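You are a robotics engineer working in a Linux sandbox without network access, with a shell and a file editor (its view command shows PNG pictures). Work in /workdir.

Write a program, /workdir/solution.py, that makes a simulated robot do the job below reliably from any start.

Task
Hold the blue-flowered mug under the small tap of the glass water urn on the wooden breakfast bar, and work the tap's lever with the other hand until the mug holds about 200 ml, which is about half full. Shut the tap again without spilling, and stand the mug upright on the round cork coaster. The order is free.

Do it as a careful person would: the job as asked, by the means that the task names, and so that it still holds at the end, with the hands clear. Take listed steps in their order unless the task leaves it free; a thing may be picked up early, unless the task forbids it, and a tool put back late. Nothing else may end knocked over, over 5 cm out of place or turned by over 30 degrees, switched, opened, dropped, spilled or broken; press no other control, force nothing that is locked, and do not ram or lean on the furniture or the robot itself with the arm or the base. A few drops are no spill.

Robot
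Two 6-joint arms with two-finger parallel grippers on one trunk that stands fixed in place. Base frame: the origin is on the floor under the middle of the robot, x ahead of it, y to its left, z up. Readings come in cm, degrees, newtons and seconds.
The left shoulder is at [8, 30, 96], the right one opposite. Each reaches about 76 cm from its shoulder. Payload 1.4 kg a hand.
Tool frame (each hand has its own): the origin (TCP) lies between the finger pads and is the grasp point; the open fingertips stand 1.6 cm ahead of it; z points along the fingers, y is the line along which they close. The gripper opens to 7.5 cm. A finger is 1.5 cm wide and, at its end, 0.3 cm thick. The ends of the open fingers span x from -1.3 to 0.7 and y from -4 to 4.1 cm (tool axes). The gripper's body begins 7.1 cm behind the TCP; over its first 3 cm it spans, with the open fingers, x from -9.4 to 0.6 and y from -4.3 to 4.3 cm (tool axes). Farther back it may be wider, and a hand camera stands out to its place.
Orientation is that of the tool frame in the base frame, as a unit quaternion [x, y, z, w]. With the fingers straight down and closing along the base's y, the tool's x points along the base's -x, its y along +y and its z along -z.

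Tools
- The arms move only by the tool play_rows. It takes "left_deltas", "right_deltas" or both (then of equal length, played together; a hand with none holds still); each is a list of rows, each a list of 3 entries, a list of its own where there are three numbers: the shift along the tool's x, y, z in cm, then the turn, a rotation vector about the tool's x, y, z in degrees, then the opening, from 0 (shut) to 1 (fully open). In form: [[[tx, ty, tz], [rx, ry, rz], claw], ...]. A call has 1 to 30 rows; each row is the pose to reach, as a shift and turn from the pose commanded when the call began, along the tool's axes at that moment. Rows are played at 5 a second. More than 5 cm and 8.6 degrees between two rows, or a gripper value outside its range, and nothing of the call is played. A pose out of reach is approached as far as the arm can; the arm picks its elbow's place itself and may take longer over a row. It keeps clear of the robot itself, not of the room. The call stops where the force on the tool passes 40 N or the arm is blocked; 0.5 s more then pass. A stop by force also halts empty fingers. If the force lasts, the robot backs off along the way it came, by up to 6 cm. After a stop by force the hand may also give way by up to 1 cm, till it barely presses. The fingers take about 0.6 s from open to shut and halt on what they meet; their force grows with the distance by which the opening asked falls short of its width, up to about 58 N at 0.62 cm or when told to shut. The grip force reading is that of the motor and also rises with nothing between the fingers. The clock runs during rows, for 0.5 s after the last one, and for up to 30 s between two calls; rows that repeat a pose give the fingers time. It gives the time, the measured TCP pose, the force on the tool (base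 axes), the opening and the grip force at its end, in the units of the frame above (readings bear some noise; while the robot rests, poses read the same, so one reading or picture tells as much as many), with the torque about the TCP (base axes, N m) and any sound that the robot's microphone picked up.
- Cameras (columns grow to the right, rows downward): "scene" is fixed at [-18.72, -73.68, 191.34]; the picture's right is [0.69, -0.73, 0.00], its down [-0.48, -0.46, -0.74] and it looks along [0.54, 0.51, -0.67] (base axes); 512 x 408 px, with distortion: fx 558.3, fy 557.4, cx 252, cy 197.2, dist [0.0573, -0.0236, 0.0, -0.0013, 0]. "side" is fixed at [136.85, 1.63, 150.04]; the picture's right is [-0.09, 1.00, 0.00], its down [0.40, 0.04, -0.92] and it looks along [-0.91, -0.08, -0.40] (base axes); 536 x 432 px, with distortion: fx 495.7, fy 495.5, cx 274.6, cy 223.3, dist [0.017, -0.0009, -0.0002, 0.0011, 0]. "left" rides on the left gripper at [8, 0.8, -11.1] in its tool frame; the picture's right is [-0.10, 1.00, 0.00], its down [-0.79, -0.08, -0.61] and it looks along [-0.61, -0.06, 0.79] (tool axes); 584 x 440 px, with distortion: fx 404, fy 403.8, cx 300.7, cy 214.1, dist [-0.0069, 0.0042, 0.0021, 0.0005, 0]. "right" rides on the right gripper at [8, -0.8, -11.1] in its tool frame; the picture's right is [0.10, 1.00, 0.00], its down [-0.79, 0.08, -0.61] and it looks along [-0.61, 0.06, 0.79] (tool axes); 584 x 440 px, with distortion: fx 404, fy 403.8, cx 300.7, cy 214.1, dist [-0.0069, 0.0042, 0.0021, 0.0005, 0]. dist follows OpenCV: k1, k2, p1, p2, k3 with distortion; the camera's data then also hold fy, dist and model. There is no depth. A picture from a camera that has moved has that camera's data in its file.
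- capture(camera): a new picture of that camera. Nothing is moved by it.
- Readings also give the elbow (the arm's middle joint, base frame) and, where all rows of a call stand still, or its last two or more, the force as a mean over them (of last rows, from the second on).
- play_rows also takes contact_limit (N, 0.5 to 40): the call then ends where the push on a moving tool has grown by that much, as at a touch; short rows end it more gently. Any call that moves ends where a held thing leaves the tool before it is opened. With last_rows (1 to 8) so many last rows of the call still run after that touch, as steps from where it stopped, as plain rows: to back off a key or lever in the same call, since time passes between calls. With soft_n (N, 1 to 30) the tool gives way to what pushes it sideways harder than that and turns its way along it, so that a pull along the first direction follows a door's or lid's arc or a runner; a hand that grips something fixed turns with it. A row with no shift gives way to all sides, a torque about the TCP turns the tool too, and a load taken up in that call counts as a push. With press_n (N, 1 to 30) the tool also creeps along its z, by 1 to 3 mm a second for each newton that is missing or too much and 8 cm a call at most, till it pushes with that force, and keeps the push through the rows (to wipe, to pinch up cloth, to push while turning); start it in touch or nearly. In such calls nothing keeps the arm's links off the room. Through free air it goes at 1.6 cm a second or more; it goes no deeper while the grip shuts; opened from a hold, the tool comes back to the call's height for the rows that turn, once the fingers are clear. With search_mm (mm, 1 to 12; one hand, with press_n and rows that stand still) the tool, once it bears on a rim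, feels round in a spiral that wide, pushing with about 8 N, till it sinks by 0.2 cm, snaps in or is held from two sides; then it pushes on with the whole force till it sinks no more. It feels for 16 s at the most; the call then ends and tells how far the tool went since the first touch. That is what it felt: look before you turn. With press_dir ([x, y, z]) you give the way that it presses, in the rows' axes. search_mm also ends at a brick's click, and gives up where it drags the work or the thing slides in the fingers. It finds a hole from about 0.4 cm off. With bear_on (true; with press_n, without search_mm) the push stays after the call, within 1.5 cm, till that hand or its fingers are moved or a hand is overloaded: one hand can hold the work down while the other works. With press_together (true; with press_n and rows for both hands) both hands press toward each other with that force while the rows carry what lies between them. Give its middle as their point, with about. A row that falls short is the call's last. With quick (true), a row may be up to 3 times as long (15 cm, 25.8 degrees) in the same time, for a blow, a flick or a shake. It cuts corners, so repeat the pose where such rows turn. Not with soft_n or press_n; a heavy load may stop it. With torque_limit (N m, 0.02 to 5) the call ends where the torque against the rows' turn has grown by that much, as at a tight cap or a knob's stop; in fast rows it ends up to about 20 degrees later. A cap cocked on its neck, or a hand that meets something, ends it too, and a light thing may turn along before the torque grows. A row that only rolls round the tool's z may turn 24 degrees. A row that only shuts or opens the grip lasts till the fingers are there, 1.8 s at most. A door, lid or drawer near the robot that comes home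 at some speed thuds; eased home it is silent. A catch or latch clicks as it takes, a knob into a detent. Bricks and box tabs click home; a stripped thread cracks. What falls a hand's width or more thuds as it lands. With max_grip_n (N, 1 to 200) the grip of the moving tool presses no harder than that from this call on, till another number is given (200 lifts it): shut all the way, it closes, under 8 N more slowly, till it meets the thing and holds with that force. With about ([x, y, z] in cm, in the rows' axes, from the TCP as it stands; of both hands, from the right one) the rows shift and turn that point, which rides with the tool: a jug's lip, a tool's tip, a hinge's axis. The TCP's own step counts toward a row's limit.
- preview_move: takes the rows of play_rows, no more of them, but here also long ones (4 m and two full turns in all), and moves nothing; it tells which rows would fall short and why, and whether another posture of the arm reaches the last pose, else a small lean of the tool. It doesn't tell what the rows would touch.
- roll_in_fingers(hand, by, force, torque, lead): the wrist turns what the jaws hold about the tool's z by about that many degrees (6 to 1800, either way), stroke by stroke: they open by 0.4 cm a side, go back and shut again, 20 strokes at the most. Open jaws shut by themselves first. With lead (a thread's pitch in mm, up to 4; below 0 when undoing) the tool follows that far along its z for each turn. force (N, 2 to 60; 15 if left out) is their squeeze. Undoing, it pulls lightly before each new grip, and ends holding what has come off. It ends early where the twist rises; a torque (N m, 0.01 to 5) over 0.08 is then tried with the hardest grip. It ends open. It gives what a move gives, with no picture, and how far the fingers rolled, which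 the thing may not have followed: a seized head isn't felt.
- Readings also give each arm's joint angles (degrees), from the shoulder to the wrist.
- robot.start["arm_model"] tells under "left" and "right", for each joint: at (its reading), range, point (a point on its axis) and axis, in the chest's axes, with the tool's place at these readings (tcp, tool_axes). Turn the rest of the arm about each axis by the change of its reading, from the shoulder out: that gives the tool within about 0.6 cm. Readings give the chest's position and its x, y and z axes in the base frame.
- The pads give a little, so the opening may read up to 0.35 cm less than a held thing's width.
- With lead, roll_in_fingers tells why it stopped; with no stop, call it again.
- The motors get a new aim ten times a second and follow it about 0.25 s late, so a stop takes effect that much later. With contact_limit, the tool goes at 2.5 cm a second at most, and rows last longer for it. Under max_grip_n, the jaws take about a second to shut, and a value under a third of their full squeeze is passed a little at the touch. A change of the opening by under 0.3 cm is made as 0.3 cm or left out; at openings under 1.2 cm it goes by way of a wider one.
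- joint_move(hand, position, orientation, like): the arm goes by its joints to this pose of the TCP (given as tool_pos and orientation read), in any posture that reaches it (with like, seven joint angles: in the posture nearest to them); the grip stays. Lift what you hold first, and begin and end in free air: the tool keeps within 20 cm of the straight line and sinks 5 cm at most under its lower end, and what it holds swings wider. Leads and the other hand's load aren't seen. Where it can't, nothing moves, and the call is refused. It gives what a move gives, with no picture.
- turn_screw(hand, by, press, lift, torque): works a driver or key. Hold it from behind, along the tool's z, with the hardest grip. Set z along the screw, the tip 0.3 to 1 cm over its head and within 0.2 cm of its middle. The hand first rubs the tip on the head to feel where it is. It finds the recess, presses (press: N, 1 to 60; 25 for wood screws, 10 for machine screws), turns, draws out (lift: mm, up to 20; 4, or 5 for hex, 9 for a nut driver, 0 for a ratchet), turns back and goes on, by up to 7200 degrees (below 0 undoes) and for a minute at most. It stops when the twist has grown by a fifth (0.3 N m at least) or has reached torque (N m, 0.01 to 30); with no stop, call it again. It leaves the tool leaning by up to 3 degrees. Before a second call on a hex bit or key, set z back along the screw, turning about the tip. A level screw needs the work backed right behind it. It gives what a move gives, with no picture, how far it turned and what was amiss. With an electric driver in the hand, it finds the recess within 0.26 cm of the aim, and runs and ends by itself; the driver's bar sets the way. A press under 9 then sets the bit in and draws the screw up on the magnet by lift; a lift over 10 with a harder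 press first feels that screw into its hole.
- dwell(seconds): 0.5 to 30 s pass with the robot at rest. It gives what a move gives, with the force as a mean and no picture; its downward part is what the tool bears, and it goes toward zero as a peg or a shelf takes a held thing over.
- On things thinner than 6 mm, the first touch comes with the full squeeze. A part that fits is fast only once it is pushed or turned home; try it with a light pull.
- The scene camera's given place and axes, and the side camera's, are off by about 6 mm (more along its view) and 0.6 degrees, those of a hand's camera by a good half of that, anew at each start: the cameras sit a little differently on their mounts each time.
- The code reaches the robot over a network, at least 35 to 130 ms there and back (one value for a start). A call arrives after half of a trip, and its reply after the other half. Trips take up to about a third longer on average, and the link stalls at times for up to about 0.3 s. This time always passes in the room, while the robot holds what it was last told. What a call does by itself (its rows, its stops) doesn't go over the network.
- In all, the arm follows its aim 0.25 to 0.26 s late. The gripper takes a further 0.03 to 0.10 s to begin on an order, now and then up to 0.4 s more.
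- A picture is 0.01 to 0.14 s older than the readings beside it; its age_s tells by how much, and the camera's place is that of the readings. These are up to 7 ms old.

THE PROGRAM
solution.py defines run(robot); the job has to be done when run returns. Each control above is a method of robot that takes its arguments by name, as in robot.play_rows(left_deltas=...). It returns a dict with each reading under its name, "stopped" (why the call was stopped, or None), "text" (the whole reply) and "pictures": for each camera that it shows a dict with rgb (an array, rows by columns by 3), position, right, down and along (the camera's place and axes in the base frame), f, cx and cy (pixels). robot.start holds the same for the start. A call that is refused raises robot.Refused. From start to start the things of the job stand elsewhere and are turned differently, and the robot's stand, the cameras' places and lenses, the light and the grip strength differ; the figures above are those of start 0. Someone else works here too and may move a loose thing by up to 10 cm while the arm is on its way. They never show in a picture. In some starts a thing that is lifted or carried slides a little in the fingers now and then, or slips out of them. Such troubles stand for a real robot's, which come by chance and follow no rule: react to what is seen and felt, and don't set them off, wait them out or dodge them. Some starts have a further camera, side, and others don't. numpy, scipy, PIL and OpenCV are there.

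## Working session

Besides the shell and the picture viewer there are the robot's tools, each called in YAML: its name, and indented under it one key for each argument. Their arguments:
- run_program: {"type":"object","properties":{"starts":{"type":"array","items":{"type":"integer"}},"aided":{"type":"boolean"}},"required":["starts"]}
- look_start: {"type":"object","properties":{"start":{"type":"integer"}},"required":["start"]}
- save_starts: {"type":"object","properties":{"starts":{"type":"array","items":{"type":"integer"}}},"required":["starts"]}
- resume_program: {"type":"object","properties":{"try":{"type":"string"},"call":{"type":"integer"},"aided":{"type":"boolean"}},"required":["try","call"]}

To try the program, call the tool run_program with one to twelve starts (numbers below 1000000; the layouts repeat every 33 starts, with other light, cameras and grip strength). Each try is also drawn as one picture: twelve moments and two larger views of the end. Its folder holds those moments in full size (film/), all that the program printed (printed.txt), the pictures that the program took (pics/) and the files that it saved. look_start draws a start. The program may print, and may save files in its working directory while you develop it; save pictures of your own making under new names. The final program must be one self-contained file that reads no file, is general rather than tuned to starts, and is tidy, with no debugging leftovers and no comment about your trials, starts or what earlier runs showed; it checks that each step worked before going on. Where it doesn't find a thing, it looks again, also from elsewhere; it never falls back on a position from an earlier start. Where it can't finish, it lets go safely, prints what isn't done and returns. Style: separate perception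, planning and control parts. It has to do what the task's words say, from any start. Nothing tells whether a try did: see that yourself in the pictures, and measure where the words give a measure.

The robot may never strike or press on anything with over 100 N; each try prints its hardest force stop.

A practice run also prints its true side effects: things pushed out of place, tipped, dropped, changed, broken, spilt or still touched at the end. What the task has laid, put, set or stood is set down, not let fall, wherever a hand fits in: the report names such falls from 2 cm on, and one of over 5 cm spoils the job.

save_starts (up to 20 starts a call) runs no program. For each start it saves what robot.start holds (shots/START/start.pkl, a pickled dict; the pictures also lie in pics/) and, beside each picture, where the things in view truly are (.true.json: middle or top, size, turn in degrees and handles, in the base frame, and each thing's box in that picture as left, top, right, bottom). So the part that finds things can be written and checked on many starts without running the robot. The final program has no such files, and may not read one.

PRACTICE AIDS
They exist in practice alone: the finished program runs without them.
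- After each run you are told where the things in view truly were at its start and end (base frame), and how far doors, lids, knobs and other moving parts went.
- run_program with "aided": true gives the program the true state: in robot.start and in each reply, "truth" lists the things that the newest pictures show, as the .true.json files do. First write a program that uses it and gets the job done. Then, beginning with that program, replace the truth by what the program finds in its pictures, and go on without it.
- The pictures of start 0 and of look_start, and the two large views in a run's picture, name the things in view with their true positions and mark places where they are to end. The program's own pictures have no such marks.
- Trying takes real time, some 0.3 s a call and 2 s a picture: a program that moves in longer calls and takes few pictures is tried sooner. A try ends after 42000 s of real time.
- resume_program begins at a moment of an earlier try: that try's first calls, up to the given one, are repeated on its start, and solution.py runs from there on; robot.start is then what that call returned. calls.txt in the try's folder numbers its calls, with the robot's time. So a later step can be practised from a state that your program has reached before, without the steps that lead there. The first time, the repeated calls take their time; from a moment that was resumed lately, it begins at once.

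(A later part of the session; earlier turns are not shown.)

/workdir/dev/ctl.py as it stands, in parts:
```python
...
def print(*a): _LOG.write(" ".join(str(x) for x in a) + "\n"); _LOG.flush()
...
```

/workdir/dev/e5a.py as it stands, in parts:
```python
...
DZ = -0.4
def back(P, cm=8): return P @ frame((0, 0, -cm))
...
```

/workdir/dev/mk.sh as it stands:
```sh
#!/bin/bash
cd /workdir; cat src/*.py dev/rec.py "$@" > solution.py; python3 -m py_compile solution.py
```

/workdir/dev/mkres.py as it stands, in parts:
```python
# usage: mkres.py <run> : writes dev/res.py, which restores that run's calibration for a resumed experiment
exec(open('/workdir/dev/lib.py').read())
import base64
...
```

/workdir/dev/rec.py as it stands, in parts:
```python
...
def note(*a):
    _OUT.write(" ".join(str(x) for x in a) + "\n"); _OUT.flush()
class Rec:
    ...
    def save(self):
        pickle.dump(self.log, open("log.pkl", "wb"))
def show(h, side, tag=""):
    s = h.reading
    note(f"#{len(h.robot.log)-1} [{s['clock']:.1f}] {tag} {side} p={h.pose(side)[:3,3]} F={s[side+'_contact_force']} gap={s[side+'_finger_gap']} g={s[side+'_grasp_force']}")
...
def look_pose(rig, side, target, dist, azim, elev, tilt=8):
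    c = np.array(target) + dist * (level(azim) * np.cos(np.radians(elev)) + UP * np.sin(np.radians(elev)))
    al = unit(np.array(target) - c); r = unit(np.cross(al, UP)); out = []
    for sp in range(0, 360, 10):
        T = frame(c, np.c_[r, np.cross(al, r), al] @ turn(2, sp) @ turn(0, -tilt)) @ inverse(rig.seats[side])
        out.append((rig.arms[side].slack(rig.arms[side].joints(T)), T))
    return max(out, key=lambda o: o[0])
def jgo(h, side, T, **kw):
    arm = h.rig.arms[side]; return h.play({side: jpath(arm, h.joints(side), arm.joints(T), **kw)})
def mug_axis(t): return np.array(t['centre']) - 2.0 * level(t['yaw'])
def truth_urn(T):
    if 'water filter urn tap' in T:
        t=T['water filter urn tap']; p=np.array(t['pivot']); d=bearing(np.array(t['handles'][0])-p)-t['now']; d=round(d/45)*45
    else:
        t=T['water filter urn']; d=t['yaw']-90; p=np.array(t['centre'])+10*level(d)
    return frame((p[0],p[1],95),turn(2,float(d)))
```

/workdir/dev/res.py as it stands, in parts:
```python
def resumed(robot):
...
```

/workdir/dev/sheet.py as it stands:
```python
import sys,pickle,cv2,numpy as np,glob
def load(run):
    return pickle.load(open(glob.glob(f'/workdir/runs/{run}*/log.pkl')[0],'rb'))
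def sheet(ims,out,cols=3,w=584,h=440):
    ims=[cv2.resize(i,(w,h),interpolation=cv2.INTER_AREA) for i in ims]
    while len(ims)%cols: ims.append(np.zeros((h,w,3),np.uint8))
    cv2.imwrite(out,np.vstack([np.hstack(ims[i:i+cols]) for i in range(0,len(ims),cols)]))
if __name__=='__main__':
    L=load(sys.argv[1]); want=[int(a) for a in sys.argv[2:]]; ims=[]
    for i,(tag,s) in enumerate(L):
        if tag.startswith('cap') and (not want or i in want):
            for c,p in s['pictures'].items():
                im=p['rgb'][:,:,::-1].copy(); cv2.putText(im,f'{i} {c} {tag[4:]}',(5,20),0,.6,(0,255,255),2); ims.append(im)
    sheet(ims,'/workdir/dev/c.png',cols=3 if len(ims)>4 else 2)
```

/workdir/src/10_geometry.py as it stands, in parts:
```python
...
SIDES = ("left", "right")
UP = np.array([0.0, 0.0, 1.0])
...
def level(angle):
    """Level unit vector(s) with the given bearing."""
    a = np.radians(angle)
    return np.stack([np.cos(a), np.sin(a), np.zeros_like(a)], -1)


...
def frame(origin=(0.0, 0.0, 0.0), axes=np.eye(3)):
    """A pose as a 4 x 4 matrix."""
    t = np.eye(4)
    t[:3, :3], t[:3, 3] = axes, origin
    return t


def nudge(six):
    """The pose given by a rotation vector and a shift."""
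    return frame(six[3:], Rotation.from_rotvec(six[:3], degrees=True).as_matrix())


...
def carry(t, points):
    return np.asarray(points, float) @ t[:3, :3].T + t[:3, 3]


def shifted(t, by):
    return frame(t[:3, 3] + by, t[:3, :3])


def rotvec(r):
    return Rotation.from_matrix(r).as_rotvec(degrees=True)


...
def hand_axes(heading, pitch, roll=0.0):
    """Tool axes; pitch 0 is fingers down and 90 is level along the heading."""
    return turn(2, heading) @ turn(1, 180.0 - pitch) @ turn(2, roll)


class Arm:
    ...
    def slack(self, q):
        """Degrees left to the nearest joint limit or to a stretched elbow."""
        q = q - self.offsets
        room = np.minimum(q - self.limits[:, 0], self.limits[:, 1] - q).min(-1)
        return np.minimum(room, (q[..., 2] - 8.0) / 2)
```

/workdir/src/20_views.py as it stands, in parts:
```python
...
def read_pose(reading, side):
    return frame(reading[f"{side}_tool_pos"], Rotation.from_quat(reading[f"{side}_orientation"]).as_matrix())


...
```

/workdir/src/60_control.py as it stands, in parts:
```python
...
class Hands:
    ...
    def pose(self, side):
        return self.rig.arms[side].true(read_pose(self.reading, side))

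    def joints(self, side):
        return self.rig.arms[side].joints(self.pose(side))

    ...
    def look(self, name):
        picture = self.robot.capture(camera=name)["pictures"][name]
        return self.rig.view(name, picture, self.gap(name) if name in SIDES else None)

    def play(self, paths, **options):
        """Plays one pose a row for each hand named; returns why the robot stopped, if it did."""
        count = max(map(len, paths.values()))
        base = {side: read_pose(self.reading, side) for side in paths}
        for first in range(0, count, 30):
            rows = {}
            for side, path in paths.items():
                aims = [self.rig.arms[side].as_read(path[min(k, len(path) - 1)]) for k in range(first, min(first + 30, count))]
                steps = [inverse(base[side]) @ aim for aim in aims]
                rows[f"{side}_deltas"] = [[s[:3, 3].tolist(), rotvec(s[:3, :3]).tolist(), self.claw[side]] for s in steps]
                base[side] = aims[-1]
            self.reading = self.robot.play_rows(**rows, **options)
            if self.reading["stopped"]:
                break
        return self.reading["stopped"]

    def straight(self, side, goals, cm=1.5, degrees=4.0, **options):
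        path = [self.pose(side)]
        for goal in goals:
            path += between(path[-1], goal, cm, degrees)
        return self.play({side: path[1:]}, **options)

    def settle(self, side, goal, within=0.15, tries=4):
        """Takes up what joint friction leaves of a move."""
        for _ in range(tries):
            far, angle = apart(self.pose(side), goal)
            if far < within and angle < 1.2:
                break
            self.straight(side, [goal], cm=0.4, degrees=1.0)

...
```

View /workdir/dev/c.png

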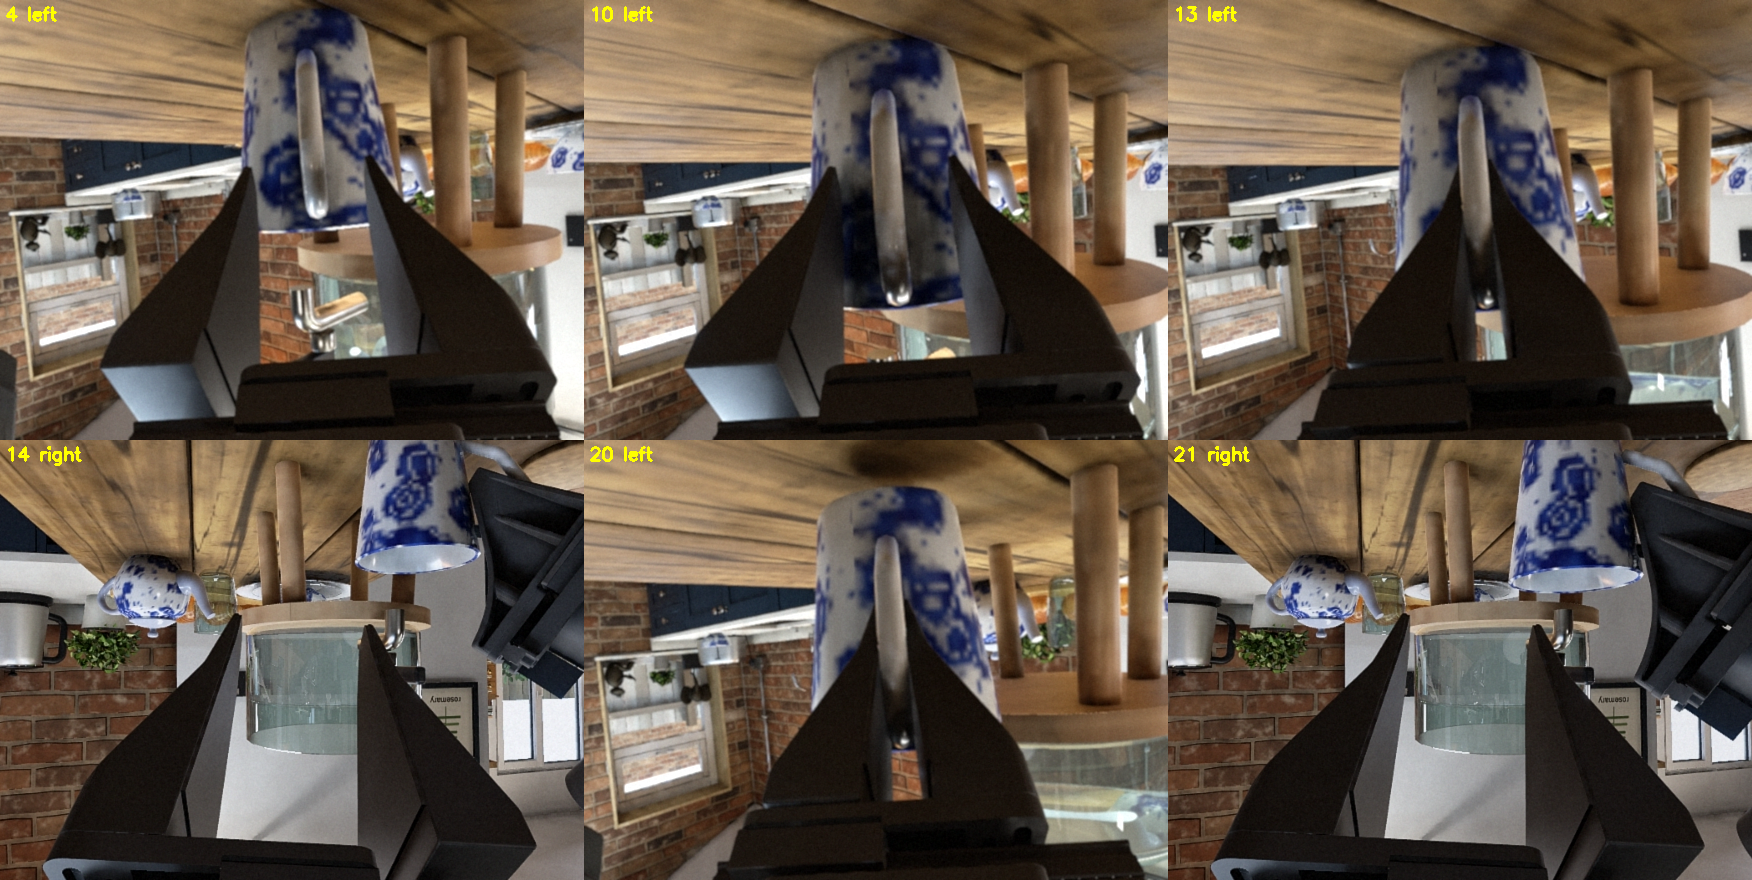

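```bash
cd /workdir; cat > dev/e7a.py <<'EOF'
def tapT(h, cam):
    v = h.look(cam); T = h.robot.truth; t = T['floral mug']
    note('   #', len(h.robot.log) - 1, 'lever', T['water filter urn tap']['now'], 'mug', mug_axis(t), 'tilt', t['tilt'], {k: v for k, v in t.items() if k not in ('name','centre','size','yaw','tilt','foot_top_z','box')}, [n for n in T if n not in ('floral mug','cork coaster','water filter urn tap','water filter urn')])
def fork(U, a, hd=25, pitch=65, r=4.1): return frame(carry(U, r * level(a) + (18.7 + DZ) * UP), hand_axes(hd, pitch))
EOF
cat > dev/e7.py <<'EOF'
def run(robot):
    robot, h = resumed(robot); rig = h.rig
    try:
        U = truth_urn(robot.truth); top = carry(U, (3, 0, 10))
        s, P = look_pose(rig, 'right', top, 25, -125, 50, tilt=8); note(s, P[:3, 3])
        h.claw['right'] = 2.4 / 7.5
        h.straight('right', [shifted(h.pose('right'), (-3, -3, 6))])
        jgo(h, 'right', back(P, 5)); h.straight('right', [P]); tapT(h, 'right')
        h.straight('right', [back(P, 5)])
        F = fork(U, 0); note('slack', rig.arms['right'].slack(rig.arms['right'].joints(F)))
        jgo(h, 'right', shifted(back(F, 5), (0, -3, 1))); h.straight('right', [back(F, 4)]); h.settle('right', back(F, 4)); tapT(h, 'right')
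        h.straight('right', [F], cm=0.5); h.settle('right', F); show(h, 'right', 'fork'); tapT(h, 'right')
        for a in (10, 20, 30, 40, 50):
            h.straight('right', [fork(U, a)], cm=0.3); show(h, 'right', f'a {a} aim {fork(U, a)[:3, 3]}'); tapT(h, 'right'); tapT(h, 'left')
        h.straight('right', [fork(U, 20), fork(U, 0), fork(U, -15)], cm=0.5); show(h, 'right', 'back'); tapT(h, 'right')
        for a in (-22, -29):
            h.straight('right', [fork(U, a)], cm=0.3); show(h, 'right', f'a {a} aim {fork(U, a)[:3, 3]}'); tapT(h, 'right')
        h.straight('right', [F, back(F, 4), shifted(back(F, 5), (0, -3, 1))], cm=0.6)
        jgo(h, 'right', back(P, 5)); h.straight('right', [P]); tapT(h, 'right')
    finally:
        robot.save()
EOF
dev/mk.sh dev/res.py dev/e5a.py dev/e7a.py dev/e7.py; tail -3 runs/009_start3/calls.txt
```

```text
87 92.9 s capture
88 103.5 s dwell
89 103.6 s capture
```

resume_program:
  try: "009_start3"
  call: 88
  aided: true

```text
start 3: the program ran to its end; ended at 152 s after 42 calls; force stops 0; side effects: mug is still touched; picture: runs/010_start3/film.png
truly, at the start (base frame, cm): floral mug middle [58.5, -23.8, 100.0], turned 156.0 degrees; cork coaster middle [64.4, 19.6, 95.3], turned -172.0 degrees
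truly, at the end (base frame, cm): floral mug middle [59.9, 2.3, 102.3], turned 139.0 degrees; cork coaster middle [64.4, 19.6, 95.3], turned -172.0 degrees; water filter urn tap middle [62.9, 1.1, 113.1], turned to 1.2 degrees (shut 0.0, open 80.0); water filter urn middle [74.5, 1.1, 107.5], turned -90.0 degrees
truly, parts that move: water filter urn tap turns from 0 (shut) to 80 (open) degrees: 0 at the start, 0 to 1.2 on the way, 1.2 at the end
```

```bash
cd /workdir; cat > dev/sh.py <<'EOF'
import sys,subprocess,glob
sys.path.insert(0,'/workdir/dev')
from sheet import load
r=sys.argv[1]; cams=sys.argv[2].split(','); L=load(r)
idx=[i for i,(t,s) in enumerate(L) if t.startswith('cap') and list(s['pictures'])[0] in cams]
if len(sys.argv)>3: idx=eval('idx['+sys.argv[3]+']')
subprocess.run(['python3','/workdir/dev/sheet.py',r]+[str(i) for i in idx])
EOF
cat runs/010*/out.txt; python3 dev/sh.py 010 right
```

```text
12.63315556846868 [ 55.95  -4.11 113.55]
   # 4 lever 0.0 mug [ 61.51   0.89 102.2 ] tilt 0 {} []
slack -0.3521313070774572
   # 12 lever 0.0 mug [ 61.51   0.89 102.3 ] tilt 0 {} []
#16 [128.2] fork right p=[ 60.46   1.02 113.34] F=[5.3, 2.7, 4.3] gap=2.46 g=0.3
   # 17 lever -0.0 mug [ 61.41   0.99 102.2 ] tilt 0 {} []
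#18 [129.4] a 10 aim [ 60.46   0.39 113.3 ] right p=[ 60.62   0.81 113.25] F=[4.5, 3.0, 3.2] gap=2.46 g=0.1
   # 19 lever -0.0 mug [ 61.41   0.99 102.2 ] tilt 0 {} []
   # 20 lever -0.0 mug [ 61.41   0.99 102.2 ] tilt 0 {} []
#21 [130.9] a 20 aim [ 60.65  -0.3  113.3 ] right p=[ 60.41  -0.02 112.13] F=[-3.3, 0.5, -2.1] gap=2.46 g=0.1
   # 22 lever 0.0 mug [ 61.41   0.99 102.1 ] tilt 0 {} []
   # 23 lever 0.0 mug [ 61.41   0.99 102.1 ] tilt 0 {} []
#24 [133.0] a 30 aim [ 60.95  -0.95 113.3 ] right p=[ 60.35  -0.17 112.55] F=[-10.0, -2.9, -6.7] gap=2.46 g=0.2
   # 25 lever 0.0 mug [ 61.41   0.99 102.1 ] tilt 0 {} []
   # 26 lever 0.0 mug [ 61.41   0.99 102.1 ] tilt 0 {} []
#27 [135.1] a 40 aim [ 61.36  -1.54 113.3 ] right p=[ 60.37  -0.34 113.14] F=[-5.5, 1.9, -4.8] gap=2.48 g=1.7
   # 28 lever 0.1 mug [ 61.41   0.99 102.2 ] tilt 0 {} []
   # 29 lever 0.1 mug [ 61.41   0.99 102.2 ] tilt 0 {} []
#30 [137.4] a 50 aim [ 61.86  -2.04 113.3 ] right p=[ 60.55  -0.43 113.18] F=[0.7, 7.4, 1.7] gap=2.51 g=2.6
   # 31 lever 0.3 mug [ 61.41   0.99 102.2 ] tilt 0 {} []
   # 32 lever 0.3 mug [ 61.41   0.99 102.2 ] tilt 0 {} []
#33 [139.4] back right p=[ 61.23  -0.04 113.69] F=[-4.3, 1.3, -0.8] gap=2.48 g=2.3
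   # 34 lever 0.3 mug [ 61.41   0.99 102.2 ] tilt 0 {} []
#35 [140.8] a -22 aim [ 60.7    2.64 113.3 ] right p=[ 61.8    0.19 113.77] F=[1.7, 3.2, 0.2] gap=2.48 g=1.7
   # 36 lever 0.4 mug [ 61.41   0.99 102.2 ] tilt 0 {} []
#37 [142.1] a -29 aim [ 60.91   3.09 113.3 ] right p=[ 61.88   0.27 113.68] F=[-3.2, 0.0, -2.2] gap=2.46 g=1.2
   # 38 lever 0.4 mug [ 61.41   0.99 102.2 ] tilt 0 {} []
   # 42 lever 1.2 mug [ 61.41   0.99 102.3 ] tilt 0 {} []
```

View /workdir/dev/c.png

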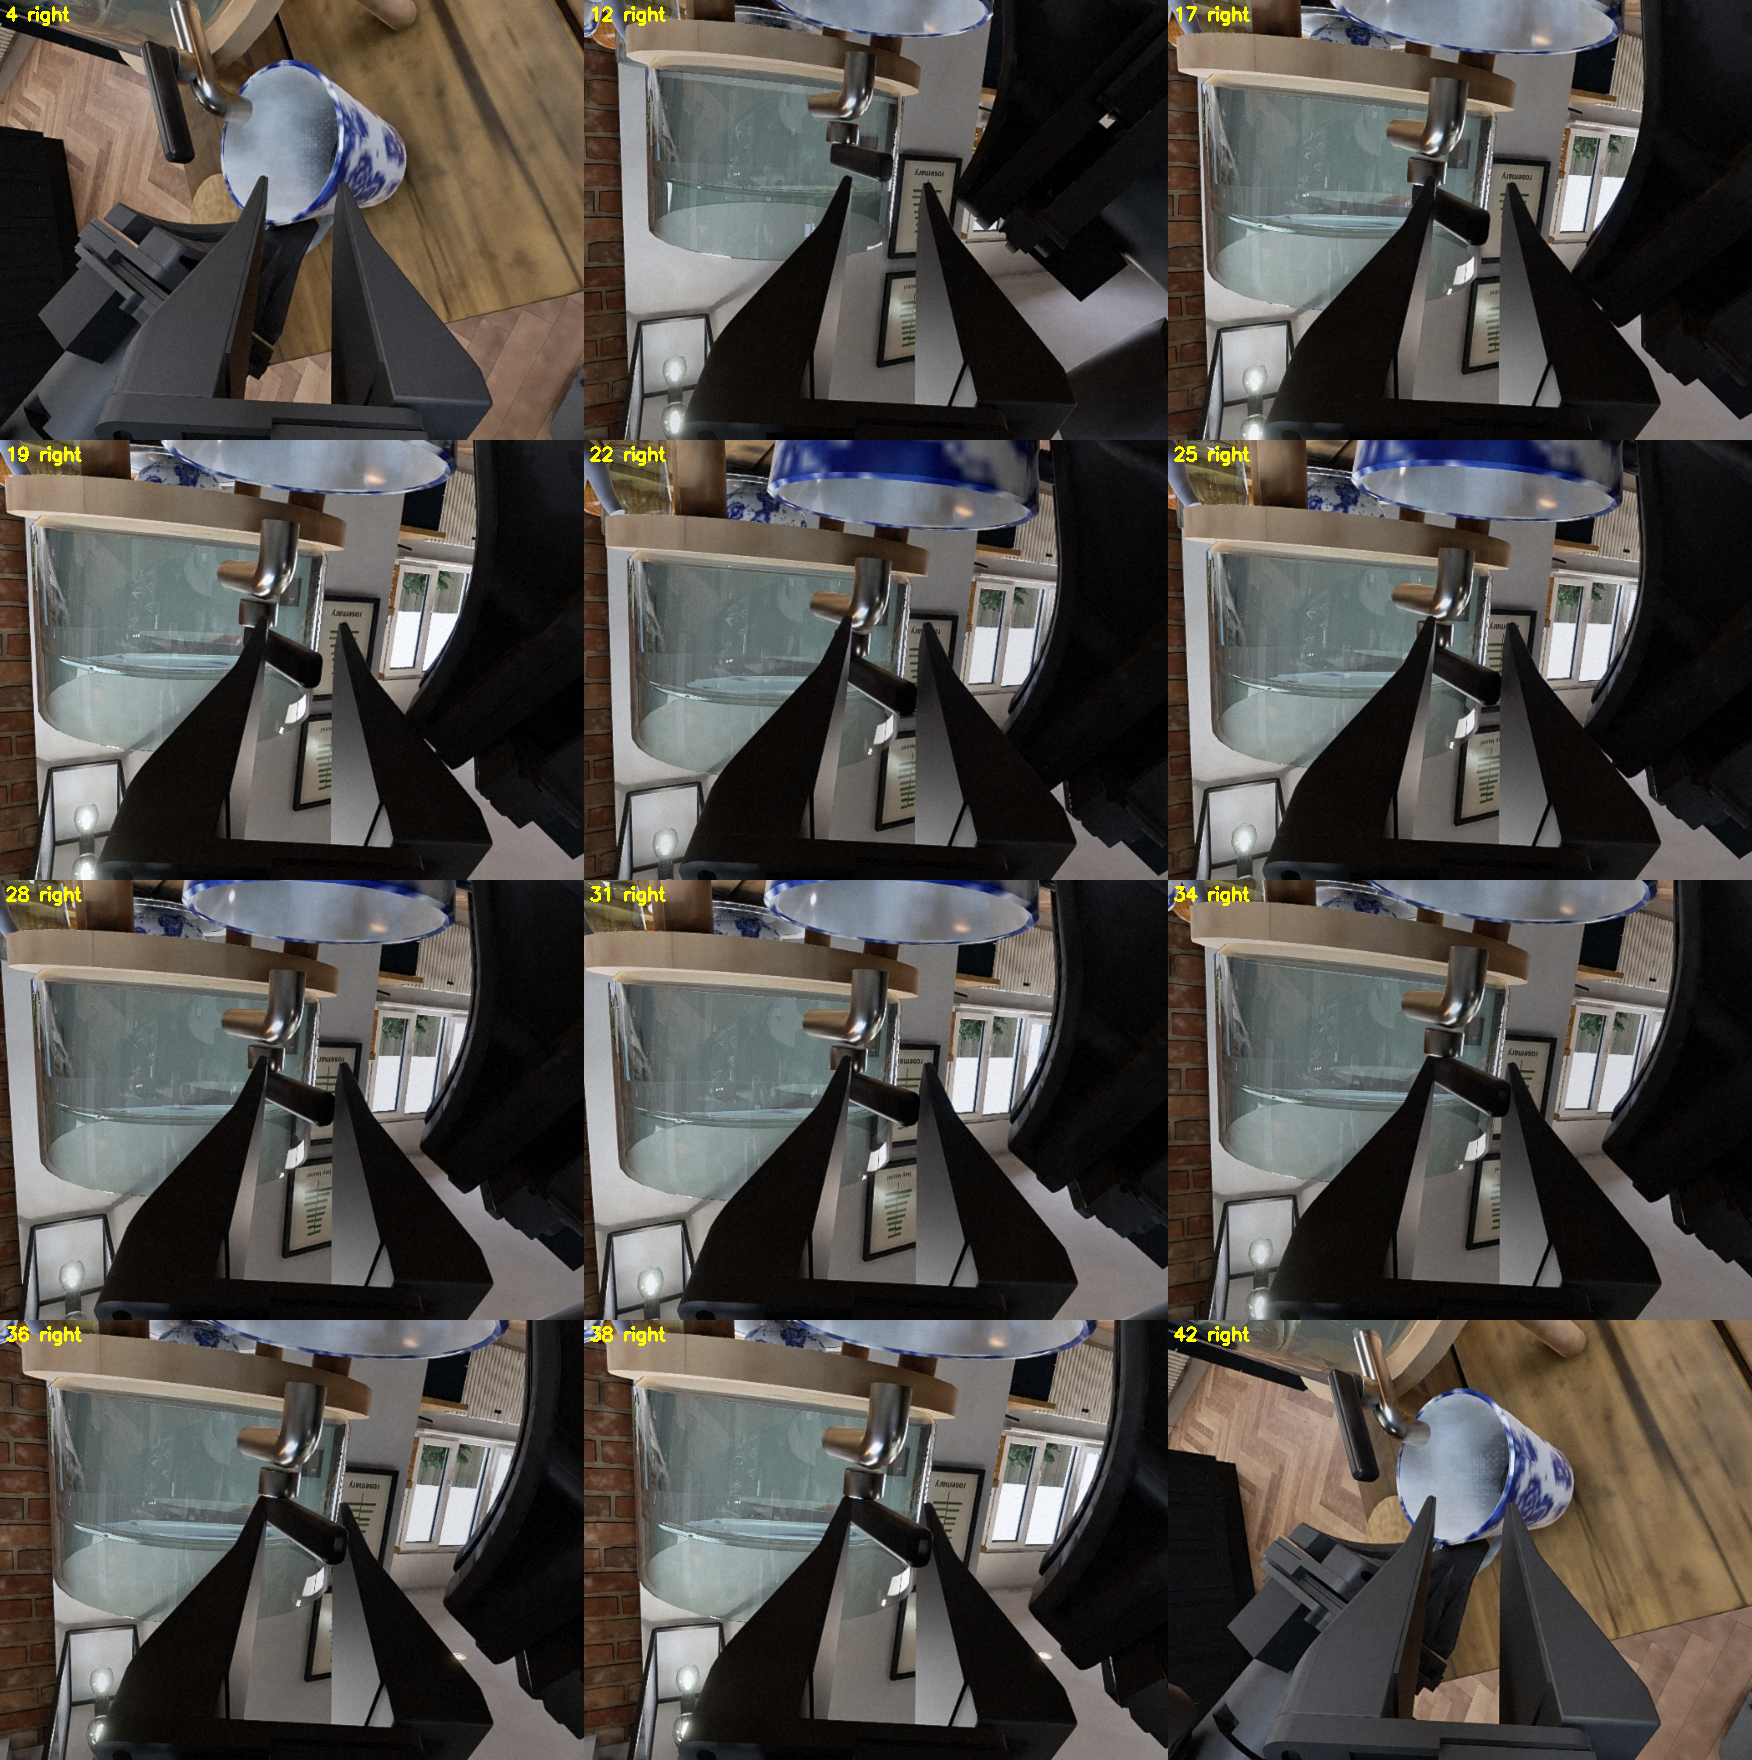

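```bash
cd /workdir; python3 - <<'EOF'
exec(open('/workdir/dev/lib.py').read())
L=load('010')
for i in (13,16,21,27,30,33,35,37):
    s=L[i][1]; print(i,len(s['_kw']['right_deltas']),np.round(s['_kw']['right_deltas'][-1][0],2),s['text'][:700].replace('\n',' | ')); print()
EOF
```

```text
13 8 [-0.13  0.06  3.94] clock: 125.3 | left_tool_pos: [56.94, 4.47, 104.45] | left_orientation: [0.293, 0.824, -0.186, 0.448] | left_contact_force: [3.0, -1.7, -1.3] | left_ft_torque: [0.09, 0.16, 0.01] | left_finger_gap: 0.62 | left_grasp_force: 50.2 | left_joint angles: [22.4, 28.3, 0.0, 71.3, 24.0, 73.2, -7.8] | left_elbow: [19.4, 24.49, 119.29] | right_tool_pos: [59.86, 1.08, 114.53] | right_orientation: [-0.15, 0.826, 0.133, 0.527] | right_contact_force: [-4.4, -2.9, -2.2] | right_ft_torque: [0.09, -0.08, -0.03] | right_finger_gap: 2.46 | right_grasp_force: 0.2 | right_joint angles: [31.2, 48.6, 0.0, 18.8, 47.0, 96.2, 6.7] | right_elbow: [24.68, -18.71, 113.4] | right joints allow a turn about the tool's z of: [110.0, -120.0] | chest position: [

16 1 [ 0.09  0.12 -0.1 ] clock: 128.2 | left_tool_pos: [56.89, 4.57, 104.37] | left_orientation: [0.293, 0.825, -0.185, 0.446] | left_contact_force: [2.8, -1.7, -1.4] | left_ft_torque: [-0.12, -0.06, -0.05] | left_finger_gap: 0.62 | left_grasp_force: 50.0 | left_joint angles: [22.4, 28.2, 0.0, 71.3, 24.3, 73.4, -7.8] | left_elbow: [19.4, 24.49, 119.29] | right_tool_pos: [60.27, 1.12, 113.13] | right_orientation: [-0.152, 0.832, 0.131, 0.518] | right_contact_force: [5.3, 2.7, 4.3] | right_ft_torque: [-0.05, 0.19, 0.06] | right_finger_gap: 2.46 | right_grasp_force: 0.3 | right_joint angles: [30.9, 49.0, 0.0, 20.6, 46.0, 95.7, 6.6] | right_elbow: [24.8, -18.72, 113.31] | right joints allow a turn about the tool's z of: [110.0, -120.0] | chest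 position: [

21 4 [ 0.07 -1.03 -0.42] clock: 130.9 | left_tool_pos: [56.86, 4.6, 104.32] | left_orientation: [0.293, 0.826, -0.185, 0.444] | left_contact_force: [2.6, -0.6, -1.5] | left_ft_torque: [0.12, 0.19, -0.03] | left_finger_gap: 0.62 | left_grasp_force: 50.0 | left_joint angles: [22.4, 28.2, 0.0, 71.3, 24.4, 73.4, -7.8] | left_elbow: [19.4, 24.49, 119.29] | right_tool_pos: [60.21, 0.07, 111.93] | right_orientation: [-0.157, 0.841, 0.137, 0.499] | right_contact_force: [-3.3, 0.5, -2.1] | right_ft_torque: [0.0, -0.03, -0.07] | right_finger_gap: 2.46 | right_grasp_force: 0.1 | right_joint angles: [29.4, 45.1, 0.0, 29.3, 43.1, 93.1, 6.4] | right_elbow: [24.02, -19.8, 114.59] | right joints allow a turn about the tool's z of: [110.0, -120.0] | chest position: [0

27 7 [-0.94 -1.59 -0.07] clock: 135.1 | left_tool_pos: [56.86, 4.6, 104.35] | left_orientation: [0.293, 0.826, -0.185, 0.445] | left_contact_force: [3.4, -1.0, -2.0] | left_ft_torque: [0.09, 0.14, -0.01] | left_finger_gap: 0.62 | left_grasp_force: 50.0 | left_joint angles: [22.4, 28.2, 0.0, 71.3, 24.4, 73.4, -7.9] | left_elbow: [19.4, 24.49, 119.29] | right_tool_pos: [60.17, -0.24, 112.93] | right_orientation: [-0.165, 0.833, 0.15, 0.506] | right_contact_force: [-5.5, 1.9, -4.8] | right_ft_torque: [-0.05, -0.1, -0.06] | right_finger_gap: 2.48 | right_grasp_force: 1.7 | right_joint angles: [28.6, 43.7, 0.0, 30.6, 42.0, 90.8, 5.7] | right_elbow: [23.81, -20.3, 115.09] | right joints allow a turn about the tool's z of: [110.0, -120.0] | chest position: [

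30 8 [-0.58 -2.16  0.41] clock: 137.4 | left_tool_pos: [56.86, 4.6, 104.37] | left_orientation: [0.293, 0.826, -0.185, 0.445] | left_contact_force: [3.4, -1.2, -2.6] | left_ft_torque: [0.11, 0.16, 0.01] | left_finger_gap: 0.62 | left_grasp_force: 50.0 | left_joint angles: [22.4, 28.2, 0.0, 71.3, 24.4, 73.4, -7.9] | left_elbow: [19.4, 24.49, 119.29] | right_tool_pos: [60.34, -0.34, 112.98] | right_orientation: [-0.168, 0.834, 0.155, 0.502] | right_contact_force: [0.7, 7.4, 1.7] | right_ft_torque: [-0.09, 0.06, -0.01] | right_finger_gap: 2.51 | right_grasp_force: 2.6 | right_joint angles: [28.1, 46.0, 0.0, 25.9, 44.8, 89.6, 5.5] | right_elbow: [24.49, -20.12, 114.3] | right joints allow a turn about the tool's z of: [110.0, -120.0] | chest position: [0.

33 7 [-0.42  2.27  1.07] clock: 139.4 | left_tool_pos: [56.85, 4.6, 104.38] | left_orientation: [0.293, 0.826, -0.185, 0.445] | left_contact_force: [4.0, -0.6, -1.6] | left_ft_torque: [0.12, 0.17, 0.03] | left_finger_gap: 0.62 | left_grasp_force: 49.8 | left_joint angles: [22.4, 28.2, 0.0, 71.3, 24.4, 73.4, -7.9] | left_elbow: [19.4, 24.49, 119.29] | right_tool_pos: [61.05, 0.06, 113.47] | right_orientation: [-0.144, 0.83, 0.121, 0.525] | right_contact_force: [-4.3, 1.3, -0.8] | right_ft_torque: [0.06, 0.02, 0.13] | right_finger_gap: 2.48 | right_grasp_force: 2.3 | right_joint angles: [29.9, 51.0, 0.0, 16.4, 47.6, 96.4, 6.2] | right_elbow: [25.51, -18.82, 112.6] | right hand out of reach, approached as far as the arm can: row 6 (row 6: the arm is st

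35 10 [0.27 2.56 0.67] clock: 140.8 | left_tool_pos: [56.85, 4.6, 104.39] | left_orientation: [0.293, 0.826, -0.185, 0.445] | left_contact_force: [2.4, -0.8, -2.3] | left_ft_torque: [0.11, 0.19, 0.01] | left_finger_gap: 0.62 | left_grasp_force: 49.8 | left_joint angles: [22.4, 28.2, 0.0, 71.3, 24.4, 73.4, -7.9] | left_elbow: [19.4, 24.49, 119.29] | right_tool_pos: [61.63, 0.29, 113.55] | right_orientation: [-0.137, 0.825, 0.117, 0.536] | right_contact_force: [1.7, 3.2, 0.2] | right_ft_torque: [-0.03, 0.17, 0.04] | right_finger_gap: 2.48 | right_grasp_force: 1.7 | right_joint angles: [30.2, 51.5, 0.0, 16.6, 45.5, 97.9, 6.3] | right_elbow: [25.58, -18.61, 112.39] | right hand out of reach, approached as far as the arm can: row 4 (row 4: the arm is s

37 11 [0.48 2.85 0.42] clock: 142.1 | left_tool_pos: [56.85, 4.6, 104.4] | left_orientation: [0.293, 0.825, -0.185, 0.446] | left_contact_force: [3.0, -1.2, -2.0] | left_ft_torque: [0.12, 0.19, 0.01] | left_finger_gap: 0.62 | left_grasp_force: 50.1 | left_joint angles: [22.4, 28.2, 0.0, 71.3, 24.4, 73.4, -7.9] | left_elbow: [19.4, 24.49, 119.29] | right_tool_pos: [61.71, 0.37, 113.46] | right_orientation: [-0.134, 0.824, 0.115, 0.538] | right_contact_force: [-3.2, 0.0, -2.2] | right_ft_torque: [0.06, -0.09, 0.05] | right_finger_gap: 2.46 | right_grasp_force: 1.2 | right_joint angles: [30.3, 51.0, 0.0, 18.0, 44.5, 98.3, 6.3] | right_elbow: [25.41, -18.59, 112.59] | right hand out of reach, approached as far as the arm can: row 3 (row 3: the arm is 
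```

View /workdir/runs/010_start3/film.png

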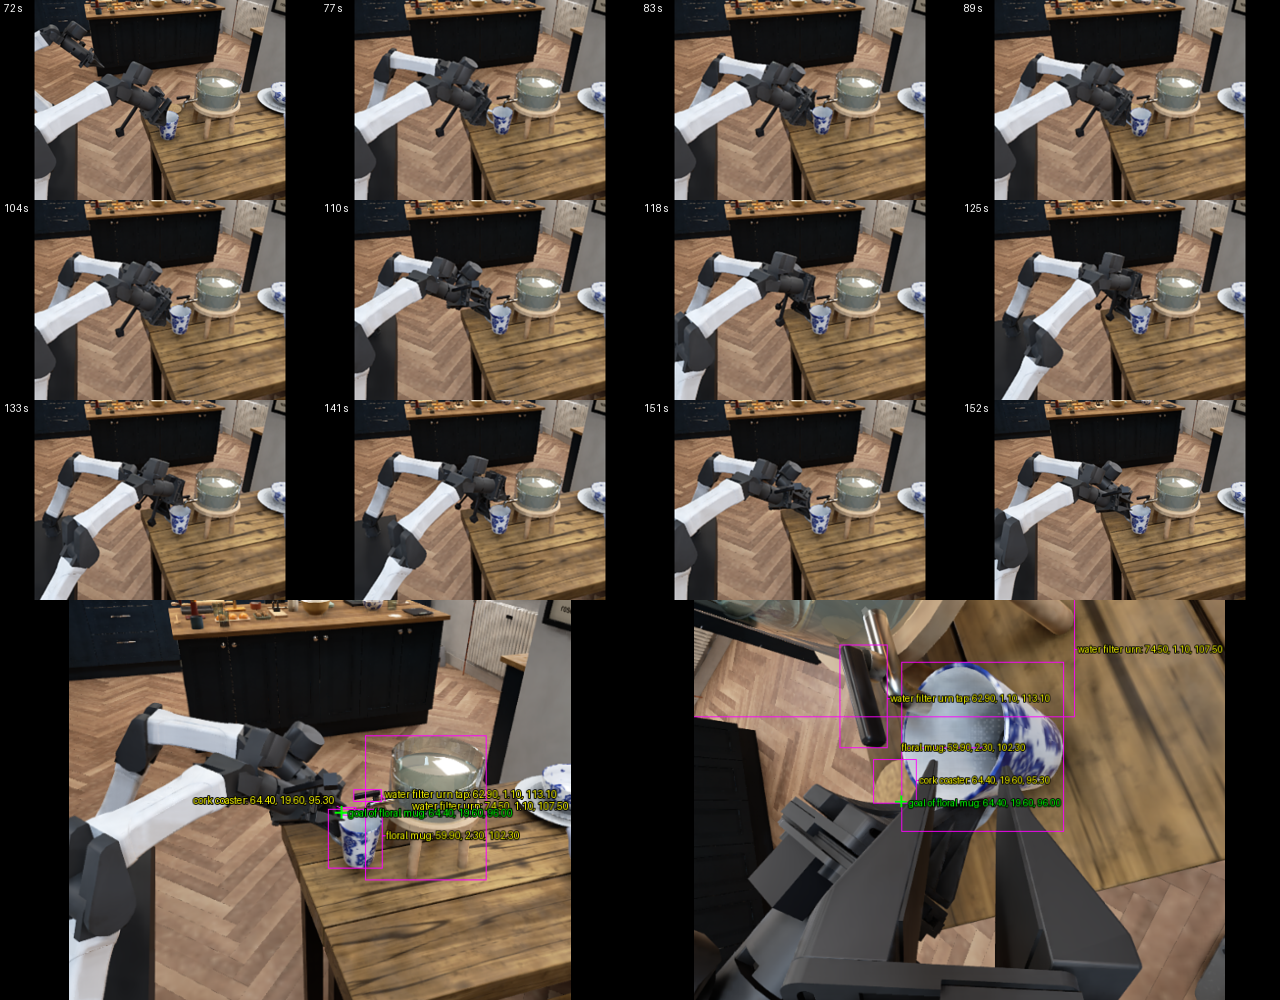

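```bash
cd /workdir; python3 - <<'EOF'
exec(open('/workdir/dev/lib.py').read())
L8,L9,L=load('008'),load('009'),load('010')
for i in (33,35,37):
    t=L[i][1]['text']; print(i,t[t.index('right hand out'):][:420].replace('\n',' | ')); print()
seq=[('8',i,s) for i,(t,s) in enumerate(L8[:66]) if t=='play_rows']+[('9',i,s) for i,(t,s) in enumerate(L9) if t=='play_rows']+[('10',i,s) for i,(t,s) in enumerate(L) if t=='play_rows']
cmd={s:read_pose(L8[0][1],s) for s in SIDES}
for r,i,s in seq:
    for side in SIDES:
        d=s['_kw'].get(side+'_deltas')
        if d:
            cmd[side]=cmd[side]@nudge(np.r_[d[-1][1],d[-1][0]]); m=read_pose(s,side)
            if side=='right' or r=='9': print(r,i,side,len(d),'cmd-meas',cmd[side][:3,3]-m[:3,3],rotvec(cmd[side][:3,:3]@m[:3,:3].T),'F',s[side+'_contact_force'],'OUT' if 'out of reach' in s['text'] else '')
EOF
```

```text
33 right hand out of reach, approached as far as the arm can: row 6 (row 6: the arm is stretched; short by 0.5 cm and 0.0 degrees) | right joints allow a turn about the tool's z of: [20.0, -120.0] | chest position: [0.01, 0.01, 95.99] | chest axes: [[1.0, 0.0, 0.0], [0.0, 1.0, -0.0001], [0.0, 0.0001, 1.0]]

35 right hand out of reach, approached as far as the arm can: row 4 (row 4: the arm is stretched; short by 0.4 cm and 0.0 degrees) | right joints allow a turn about the tool's z of: [10.0, -120.0] | chest position: [0.01, 0.01, 95.99] | chest axes: [[1.0, 0.0, 0.0001], [0.0, 1.0, -0.0001], [-0.0001, 0.0001, 1.0]]

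37 right hand out of reach, approached as far as the arm can: row 3 (row 3: the arm is stretched; short by 0.4 cm and 0.0 degrees) | right joints allow a turn about the tool's z of: [110.0, -40.0] | chest position: [0.02, 0.01, 95.99] | chest axes: [[1.0, 0.0, -0.0001], [0.0, 1.0, -0.0001], [0.0001, 0.0001, 1.0]]

8 1 right 15 cmd-meas [-0.01 -0.03  0.38] [-0.16 -1.13  0.02] F [-1.5, -0.5, -4.4] 
8 2 right 10 cmd-meas [ 0.12 -0.02  0.37] [-0.55 -0.5   0.02] F [-1.7, -1.2, -3.4] 
8 5 right 8 cmd-meas [-0.23 -0.06  0.17] [-0.03 -0.2  -0.22] F [-0.1, -3.6, -3.6] 
8 8 right 6 cmd-meas [-0.03 -0.11  0.23] [ 0.15 -0.53  0.22] F [-1.0, 2.1, -4.0] 
8 11 right 12 cmd-meas [-0.19 -0.11 -0.41] [ 0.15  0.96 -0.24] F [-2.4, 0.1, -1.1] 
8 14 right 7 cmd-meas [-0.02  0.    0.19] [ 0.42 -0.78 -0.03] F [0.9, 0.1, -0.2] 
8 17 right 18 cmd-meas [-0.26  0.03 -0.24] [-0.21  0.42  0.04] F [1.7, -2.7, 4.8] 
8 20 right 28 cmd-meas [-0.06 -0.    0.05] [-0.04 -0.27  0.21] F [1.9, 0.4, 3.2] 
8 24 right 14 cmd-meas [ 0.26  0.2  -0.26] [ 0.35  0.09 -0.03] F [-9.8, 1.4, -7.6] 
8 28 right 4 cmd-meas [ 0.14  0.06 -0.67] [ 0.07  0.65 -0.3 ] F [-3.1, -0.3, 0.8] 
8 29 right 2 cmd-meas [ 0.01  0.04 -0.27] [ 0.03  0.41 -0.3 ] F [1.9, -1.0, 2.2] 
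8 30 right 2 cmd-meas [-0.03  0.01 -0.01] [-0.03  0.04 -0.22] F [-2.0, -0.8, -3.5] 
8 31 right 1 cmd-meas [-0.11  0.02  0.19] [-0.08 -0.1  -0.21] F [2.1, -0.2, 2.3] 
8 32 right 1 cmd-meas [-0.17  0.04  0.39] [-0.05 -0.34 -0.06] F [-2.3, -1.3, -1.9] 
8 34 right 7 cmd-meas [-0.12  0.1   0.74] [-0.05 -1.19 -0.26] F [7.1, -2.0, 2.3] 
8 35 right 1 cmd-meas [-0.07  0.06  0.71] [-0.13 -0.83 -0.07] F [7.5, -0.2, 2.6] 
8 38 right 3 cmd-meas [ 0.   -0.05  0.54] [-0.3  -0.8  -0.28] F [4.9, -1.6, 2.6] 
8 41 right 4 cmd-meas [0.62 0.09 1.18] [ 0.27 -2.17  0.09] F [-8.3, 0.1, -6.6] 
8 44 right 27 cmd-meas [0.69 0.49 1.52] [ 1.84 -2.63 -0.6 ] F [-4.0, -4.1, -3.3] 
8 47 right 2 cmd-meas [0.69 0.64 1.42] [ 2.49 -2.98 -0.45] F [-1.0, -1.1, -1.5] 
8 49 right 3 cmd-meas [0.48 0.56 1.77] [ 2.29 -2.98 -0.15] F [5.4, 2.8, 2.2] 
8 51 right 2 cmd-meas [0.29 0.46 1.56] [ 1.96 -2.62  0.14] F [10.6, 6.8, 3.9] 
8 53 right 3 cmd-meas [0.23 0.44 0.96] [ 1.43 -1.6   0.27] F [-2.2, -1.1, -0.4] 
8 55 right 5 cmd-meas [ 0.23  0.44 -0.08] [ 0.67 -0.44  0.32] F [-8.0, -4.9, -4.7] 
8 57 right 7 cmd-meas [ 0.07  0.34 -1.56] [-0.43  1.22  0.26] F [-0.7, -0.7, 4.1] 
8 59 right 3 cmd-meas [ 0.06  0.27 -1.23] [-0.43  1.22  0.26] F [-1.0, -1.1, 2.3] 
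8 61 right 8 cmd-meas [ 0.08  0.24 -0.42] [-0.04  0.65 -0.01] F [-9.4, -7.3, -6.4] 
8 62 right 8 cmd-meas [-0.44 -0.27  0.25] [0.09 0.38 0.13] F [5.5, 2.6, 2.7] 
9 2 left 7 cmd-meas [ 0.36  0.23 -0.31] [-0.11  0.58  0.4 ] F [-7.5, 0.9, -3.3] 
9 3 left 2 cmd-meas [ 0.28  0.25 -0.28] [0.3  0.43 0.47] F [-7.6, 1.0, -2.1] 
9 5 left 7 cmd-meas [ 0.36 -0.28 -0.17] [-0.22 -0.29  0.18] F [-6.6, 2.2, -1.9] 
9 6 left 2 cmd-meas [ 0.24 -0.22 -0.36] [-0.09 -0.1   0.05] F [-5.9, 2.0, -1.6] 
9 7 left 1 cmd-meas [ 0.08 -0.1  -0.55] [ 0.01  0.44 -0.02] F [2.2, -0.2, 2.5] 
9 8 left 1 cmd-meas [-0.04 -0.01 -0.49] [ 0.12  0.71 -0.03] F [0.2, 0.4, 0.4] 
9 9 left 1 cmd-meas [-0.14 -0.09 -0.26] [ 0.07  0.69 -0.2 ] F [-3.9, 0.6, -0.8] 
9 12 left 3 cmd-meas [ 0.05 -0.01 -0.14] [-0.16  0.23 -0.09] F [-1.9, 0.9, -0.7] 
9 16 left 13 cmd-meas [-0.17 -0.53  1.63] [-1.49 -1.78 -0.43] F [7.1, -1.8, 1.2] 
9 17 left 5 cmd-meas [ 0.43 -0.52  3.24] [-2.42 -4.48 -0.67] F [3.3, -0.9, -3.4] 
9 18 left 5 cmd-meas [ 0.72 -0.38  3.67] [-2.67 -5.68 -0.46] F [-5.4, 2.9, -7.2] 
9 19 left 2 cmd-meas [ 0.77 -0.26  3.65] [-2.59 -5.73 -0.34] F [7.1, -2.8, -1.3] 
10 1 right 5 cmd-meas [-0.3  -0.22  0.43] [ 0.01 -0.34  0.12] F [-1.5, 0.3, -3.0] 
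10 2 right 22 cmd-meas [ 0.13  0.33 -0.63] [-0.44  0.25  0.32] F [-3.6, -2.5, -3.2] 
10 3 right 5 cmd-meas [ 0.38  0.05 -0.03] [-0.02 -0.2   0.07] F [1.1, 1.2, 0.7] 
10 5 right 4 cmd-meas [-0.38 -0.24  0.26] [-0.2   0.24 -0.13] F [4.7, 2.9, 1.3] 
10 6 right 21 cmd-meas [ 0.43  0.03 -0.08] [ 0.53 -0.   -0.29] F [-2.3, -1.2, -1.5] 
10 7 right 3 cmd-meas [ 0.24  0.31 -0.34] [ 0.21  0.04 -0.2 ] F [-0.1, -0.7, -1.2] 
10 8 right 2 cmd-meas [ 0.09  0.22 -0.39] [-0.17  0.15 -0.29] F [-0.2, -1.1, 0.4] 
10 9 right 1 cmd-meas [-0.01  0.09  0.1 ] [ 0.05 -0.18 -0.06] F [3.5, 1.0, 2.4] 
10 10 right 2 cmd-meas [-0.13 -0.04  0.57] [ 0.19 -0.47  0.25] F [0.1, 0.0, -1.4] 
10 11 right 2 cmd-meas [-0.16 -0.02  0.67] [ 0.18 -0.69  0.36] F [5.1, 2.6, 1.9] 
10 13 right 8 cmd-meas [ 0.2   0.12 -0.73] [-0.31  0.69  0.55] F [-4.4, -2.9, -2.2] 
10 14 right 4 cmd-meas [ 0.04  0.26 -0.75] [-0.04  0.86  0.74] F [-4.1, -2.0, -1.6] 
10 15 right 1 cmd-meas [-0.13  0.33 -0.78] [-0.06  1.22  0.92] F [1.1, 1.1, 3.1] 
10 16 right 1 cmd-meas [-0.19  0.4  -0.82] [0.   1.45 1.  ] F [5.3, 2.7, 4.3] 
10 18 right 3 cmd-meas [-0.34 -0.03 -0.77] [-0.3   1.84  0.74] F [4.5, 3.0, 3.2] 
10 21 right 4 cmd-meas [-0.08 -0.3   0.39] [-0.03 -0.3  -0.14] F [-3.3, 0.5, -2.1] 
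10 24 right 6 cmd-meas [ 0.52 -1.07  1.14] [ 0.08 -1.8  -1.58] F [-10.0, -2.9, -6.7] 
10 27 right 7 cmd-meas [ 1.46 -2.29  1.33] [-0.62 -2.88 -4.04] F [-5.5, 1.9, -4.8] 
10 30 right 8 cmd-meas [ 2.65 -3.99  1.52] [-1.53 -4.43 -7.12] F [0.7, 7.4, 1.7] 
10 33 right 7 cmd-meas [ 2.29 -1.87  1.08] [-1.14 -3.37 -5.61] F [-4.3, 1.3, -0.8] OUT
10 35 right 10 cmd-meas [1.51 0.51 0.53] [-1.01 -0.99 -3.14] F [1.7, 3.2, 0.2] OUT
10 37 right 11 cmd-meas [0.76 3.23 0.09] [-0.92  1.64 -0.25] F [-3.2, 0.0, -2.2] OUT
10 39 right 17 cmd-meas [0.24 4.3  0.56] [0.61 2.14 3.03] F [9.0, 6.5, 7.1] 
10 40 right 20 cmd-meas [0.14 4.41 0.55] [-0.04  2.23  3.26] F [3.7, 2.0, 1.7] 
10 41 right 4 cmd-meas [ 0.59  4.67 -0.02] [0.39 2.42 3.25] F [-4.7, -2.6, -2.9] 
```

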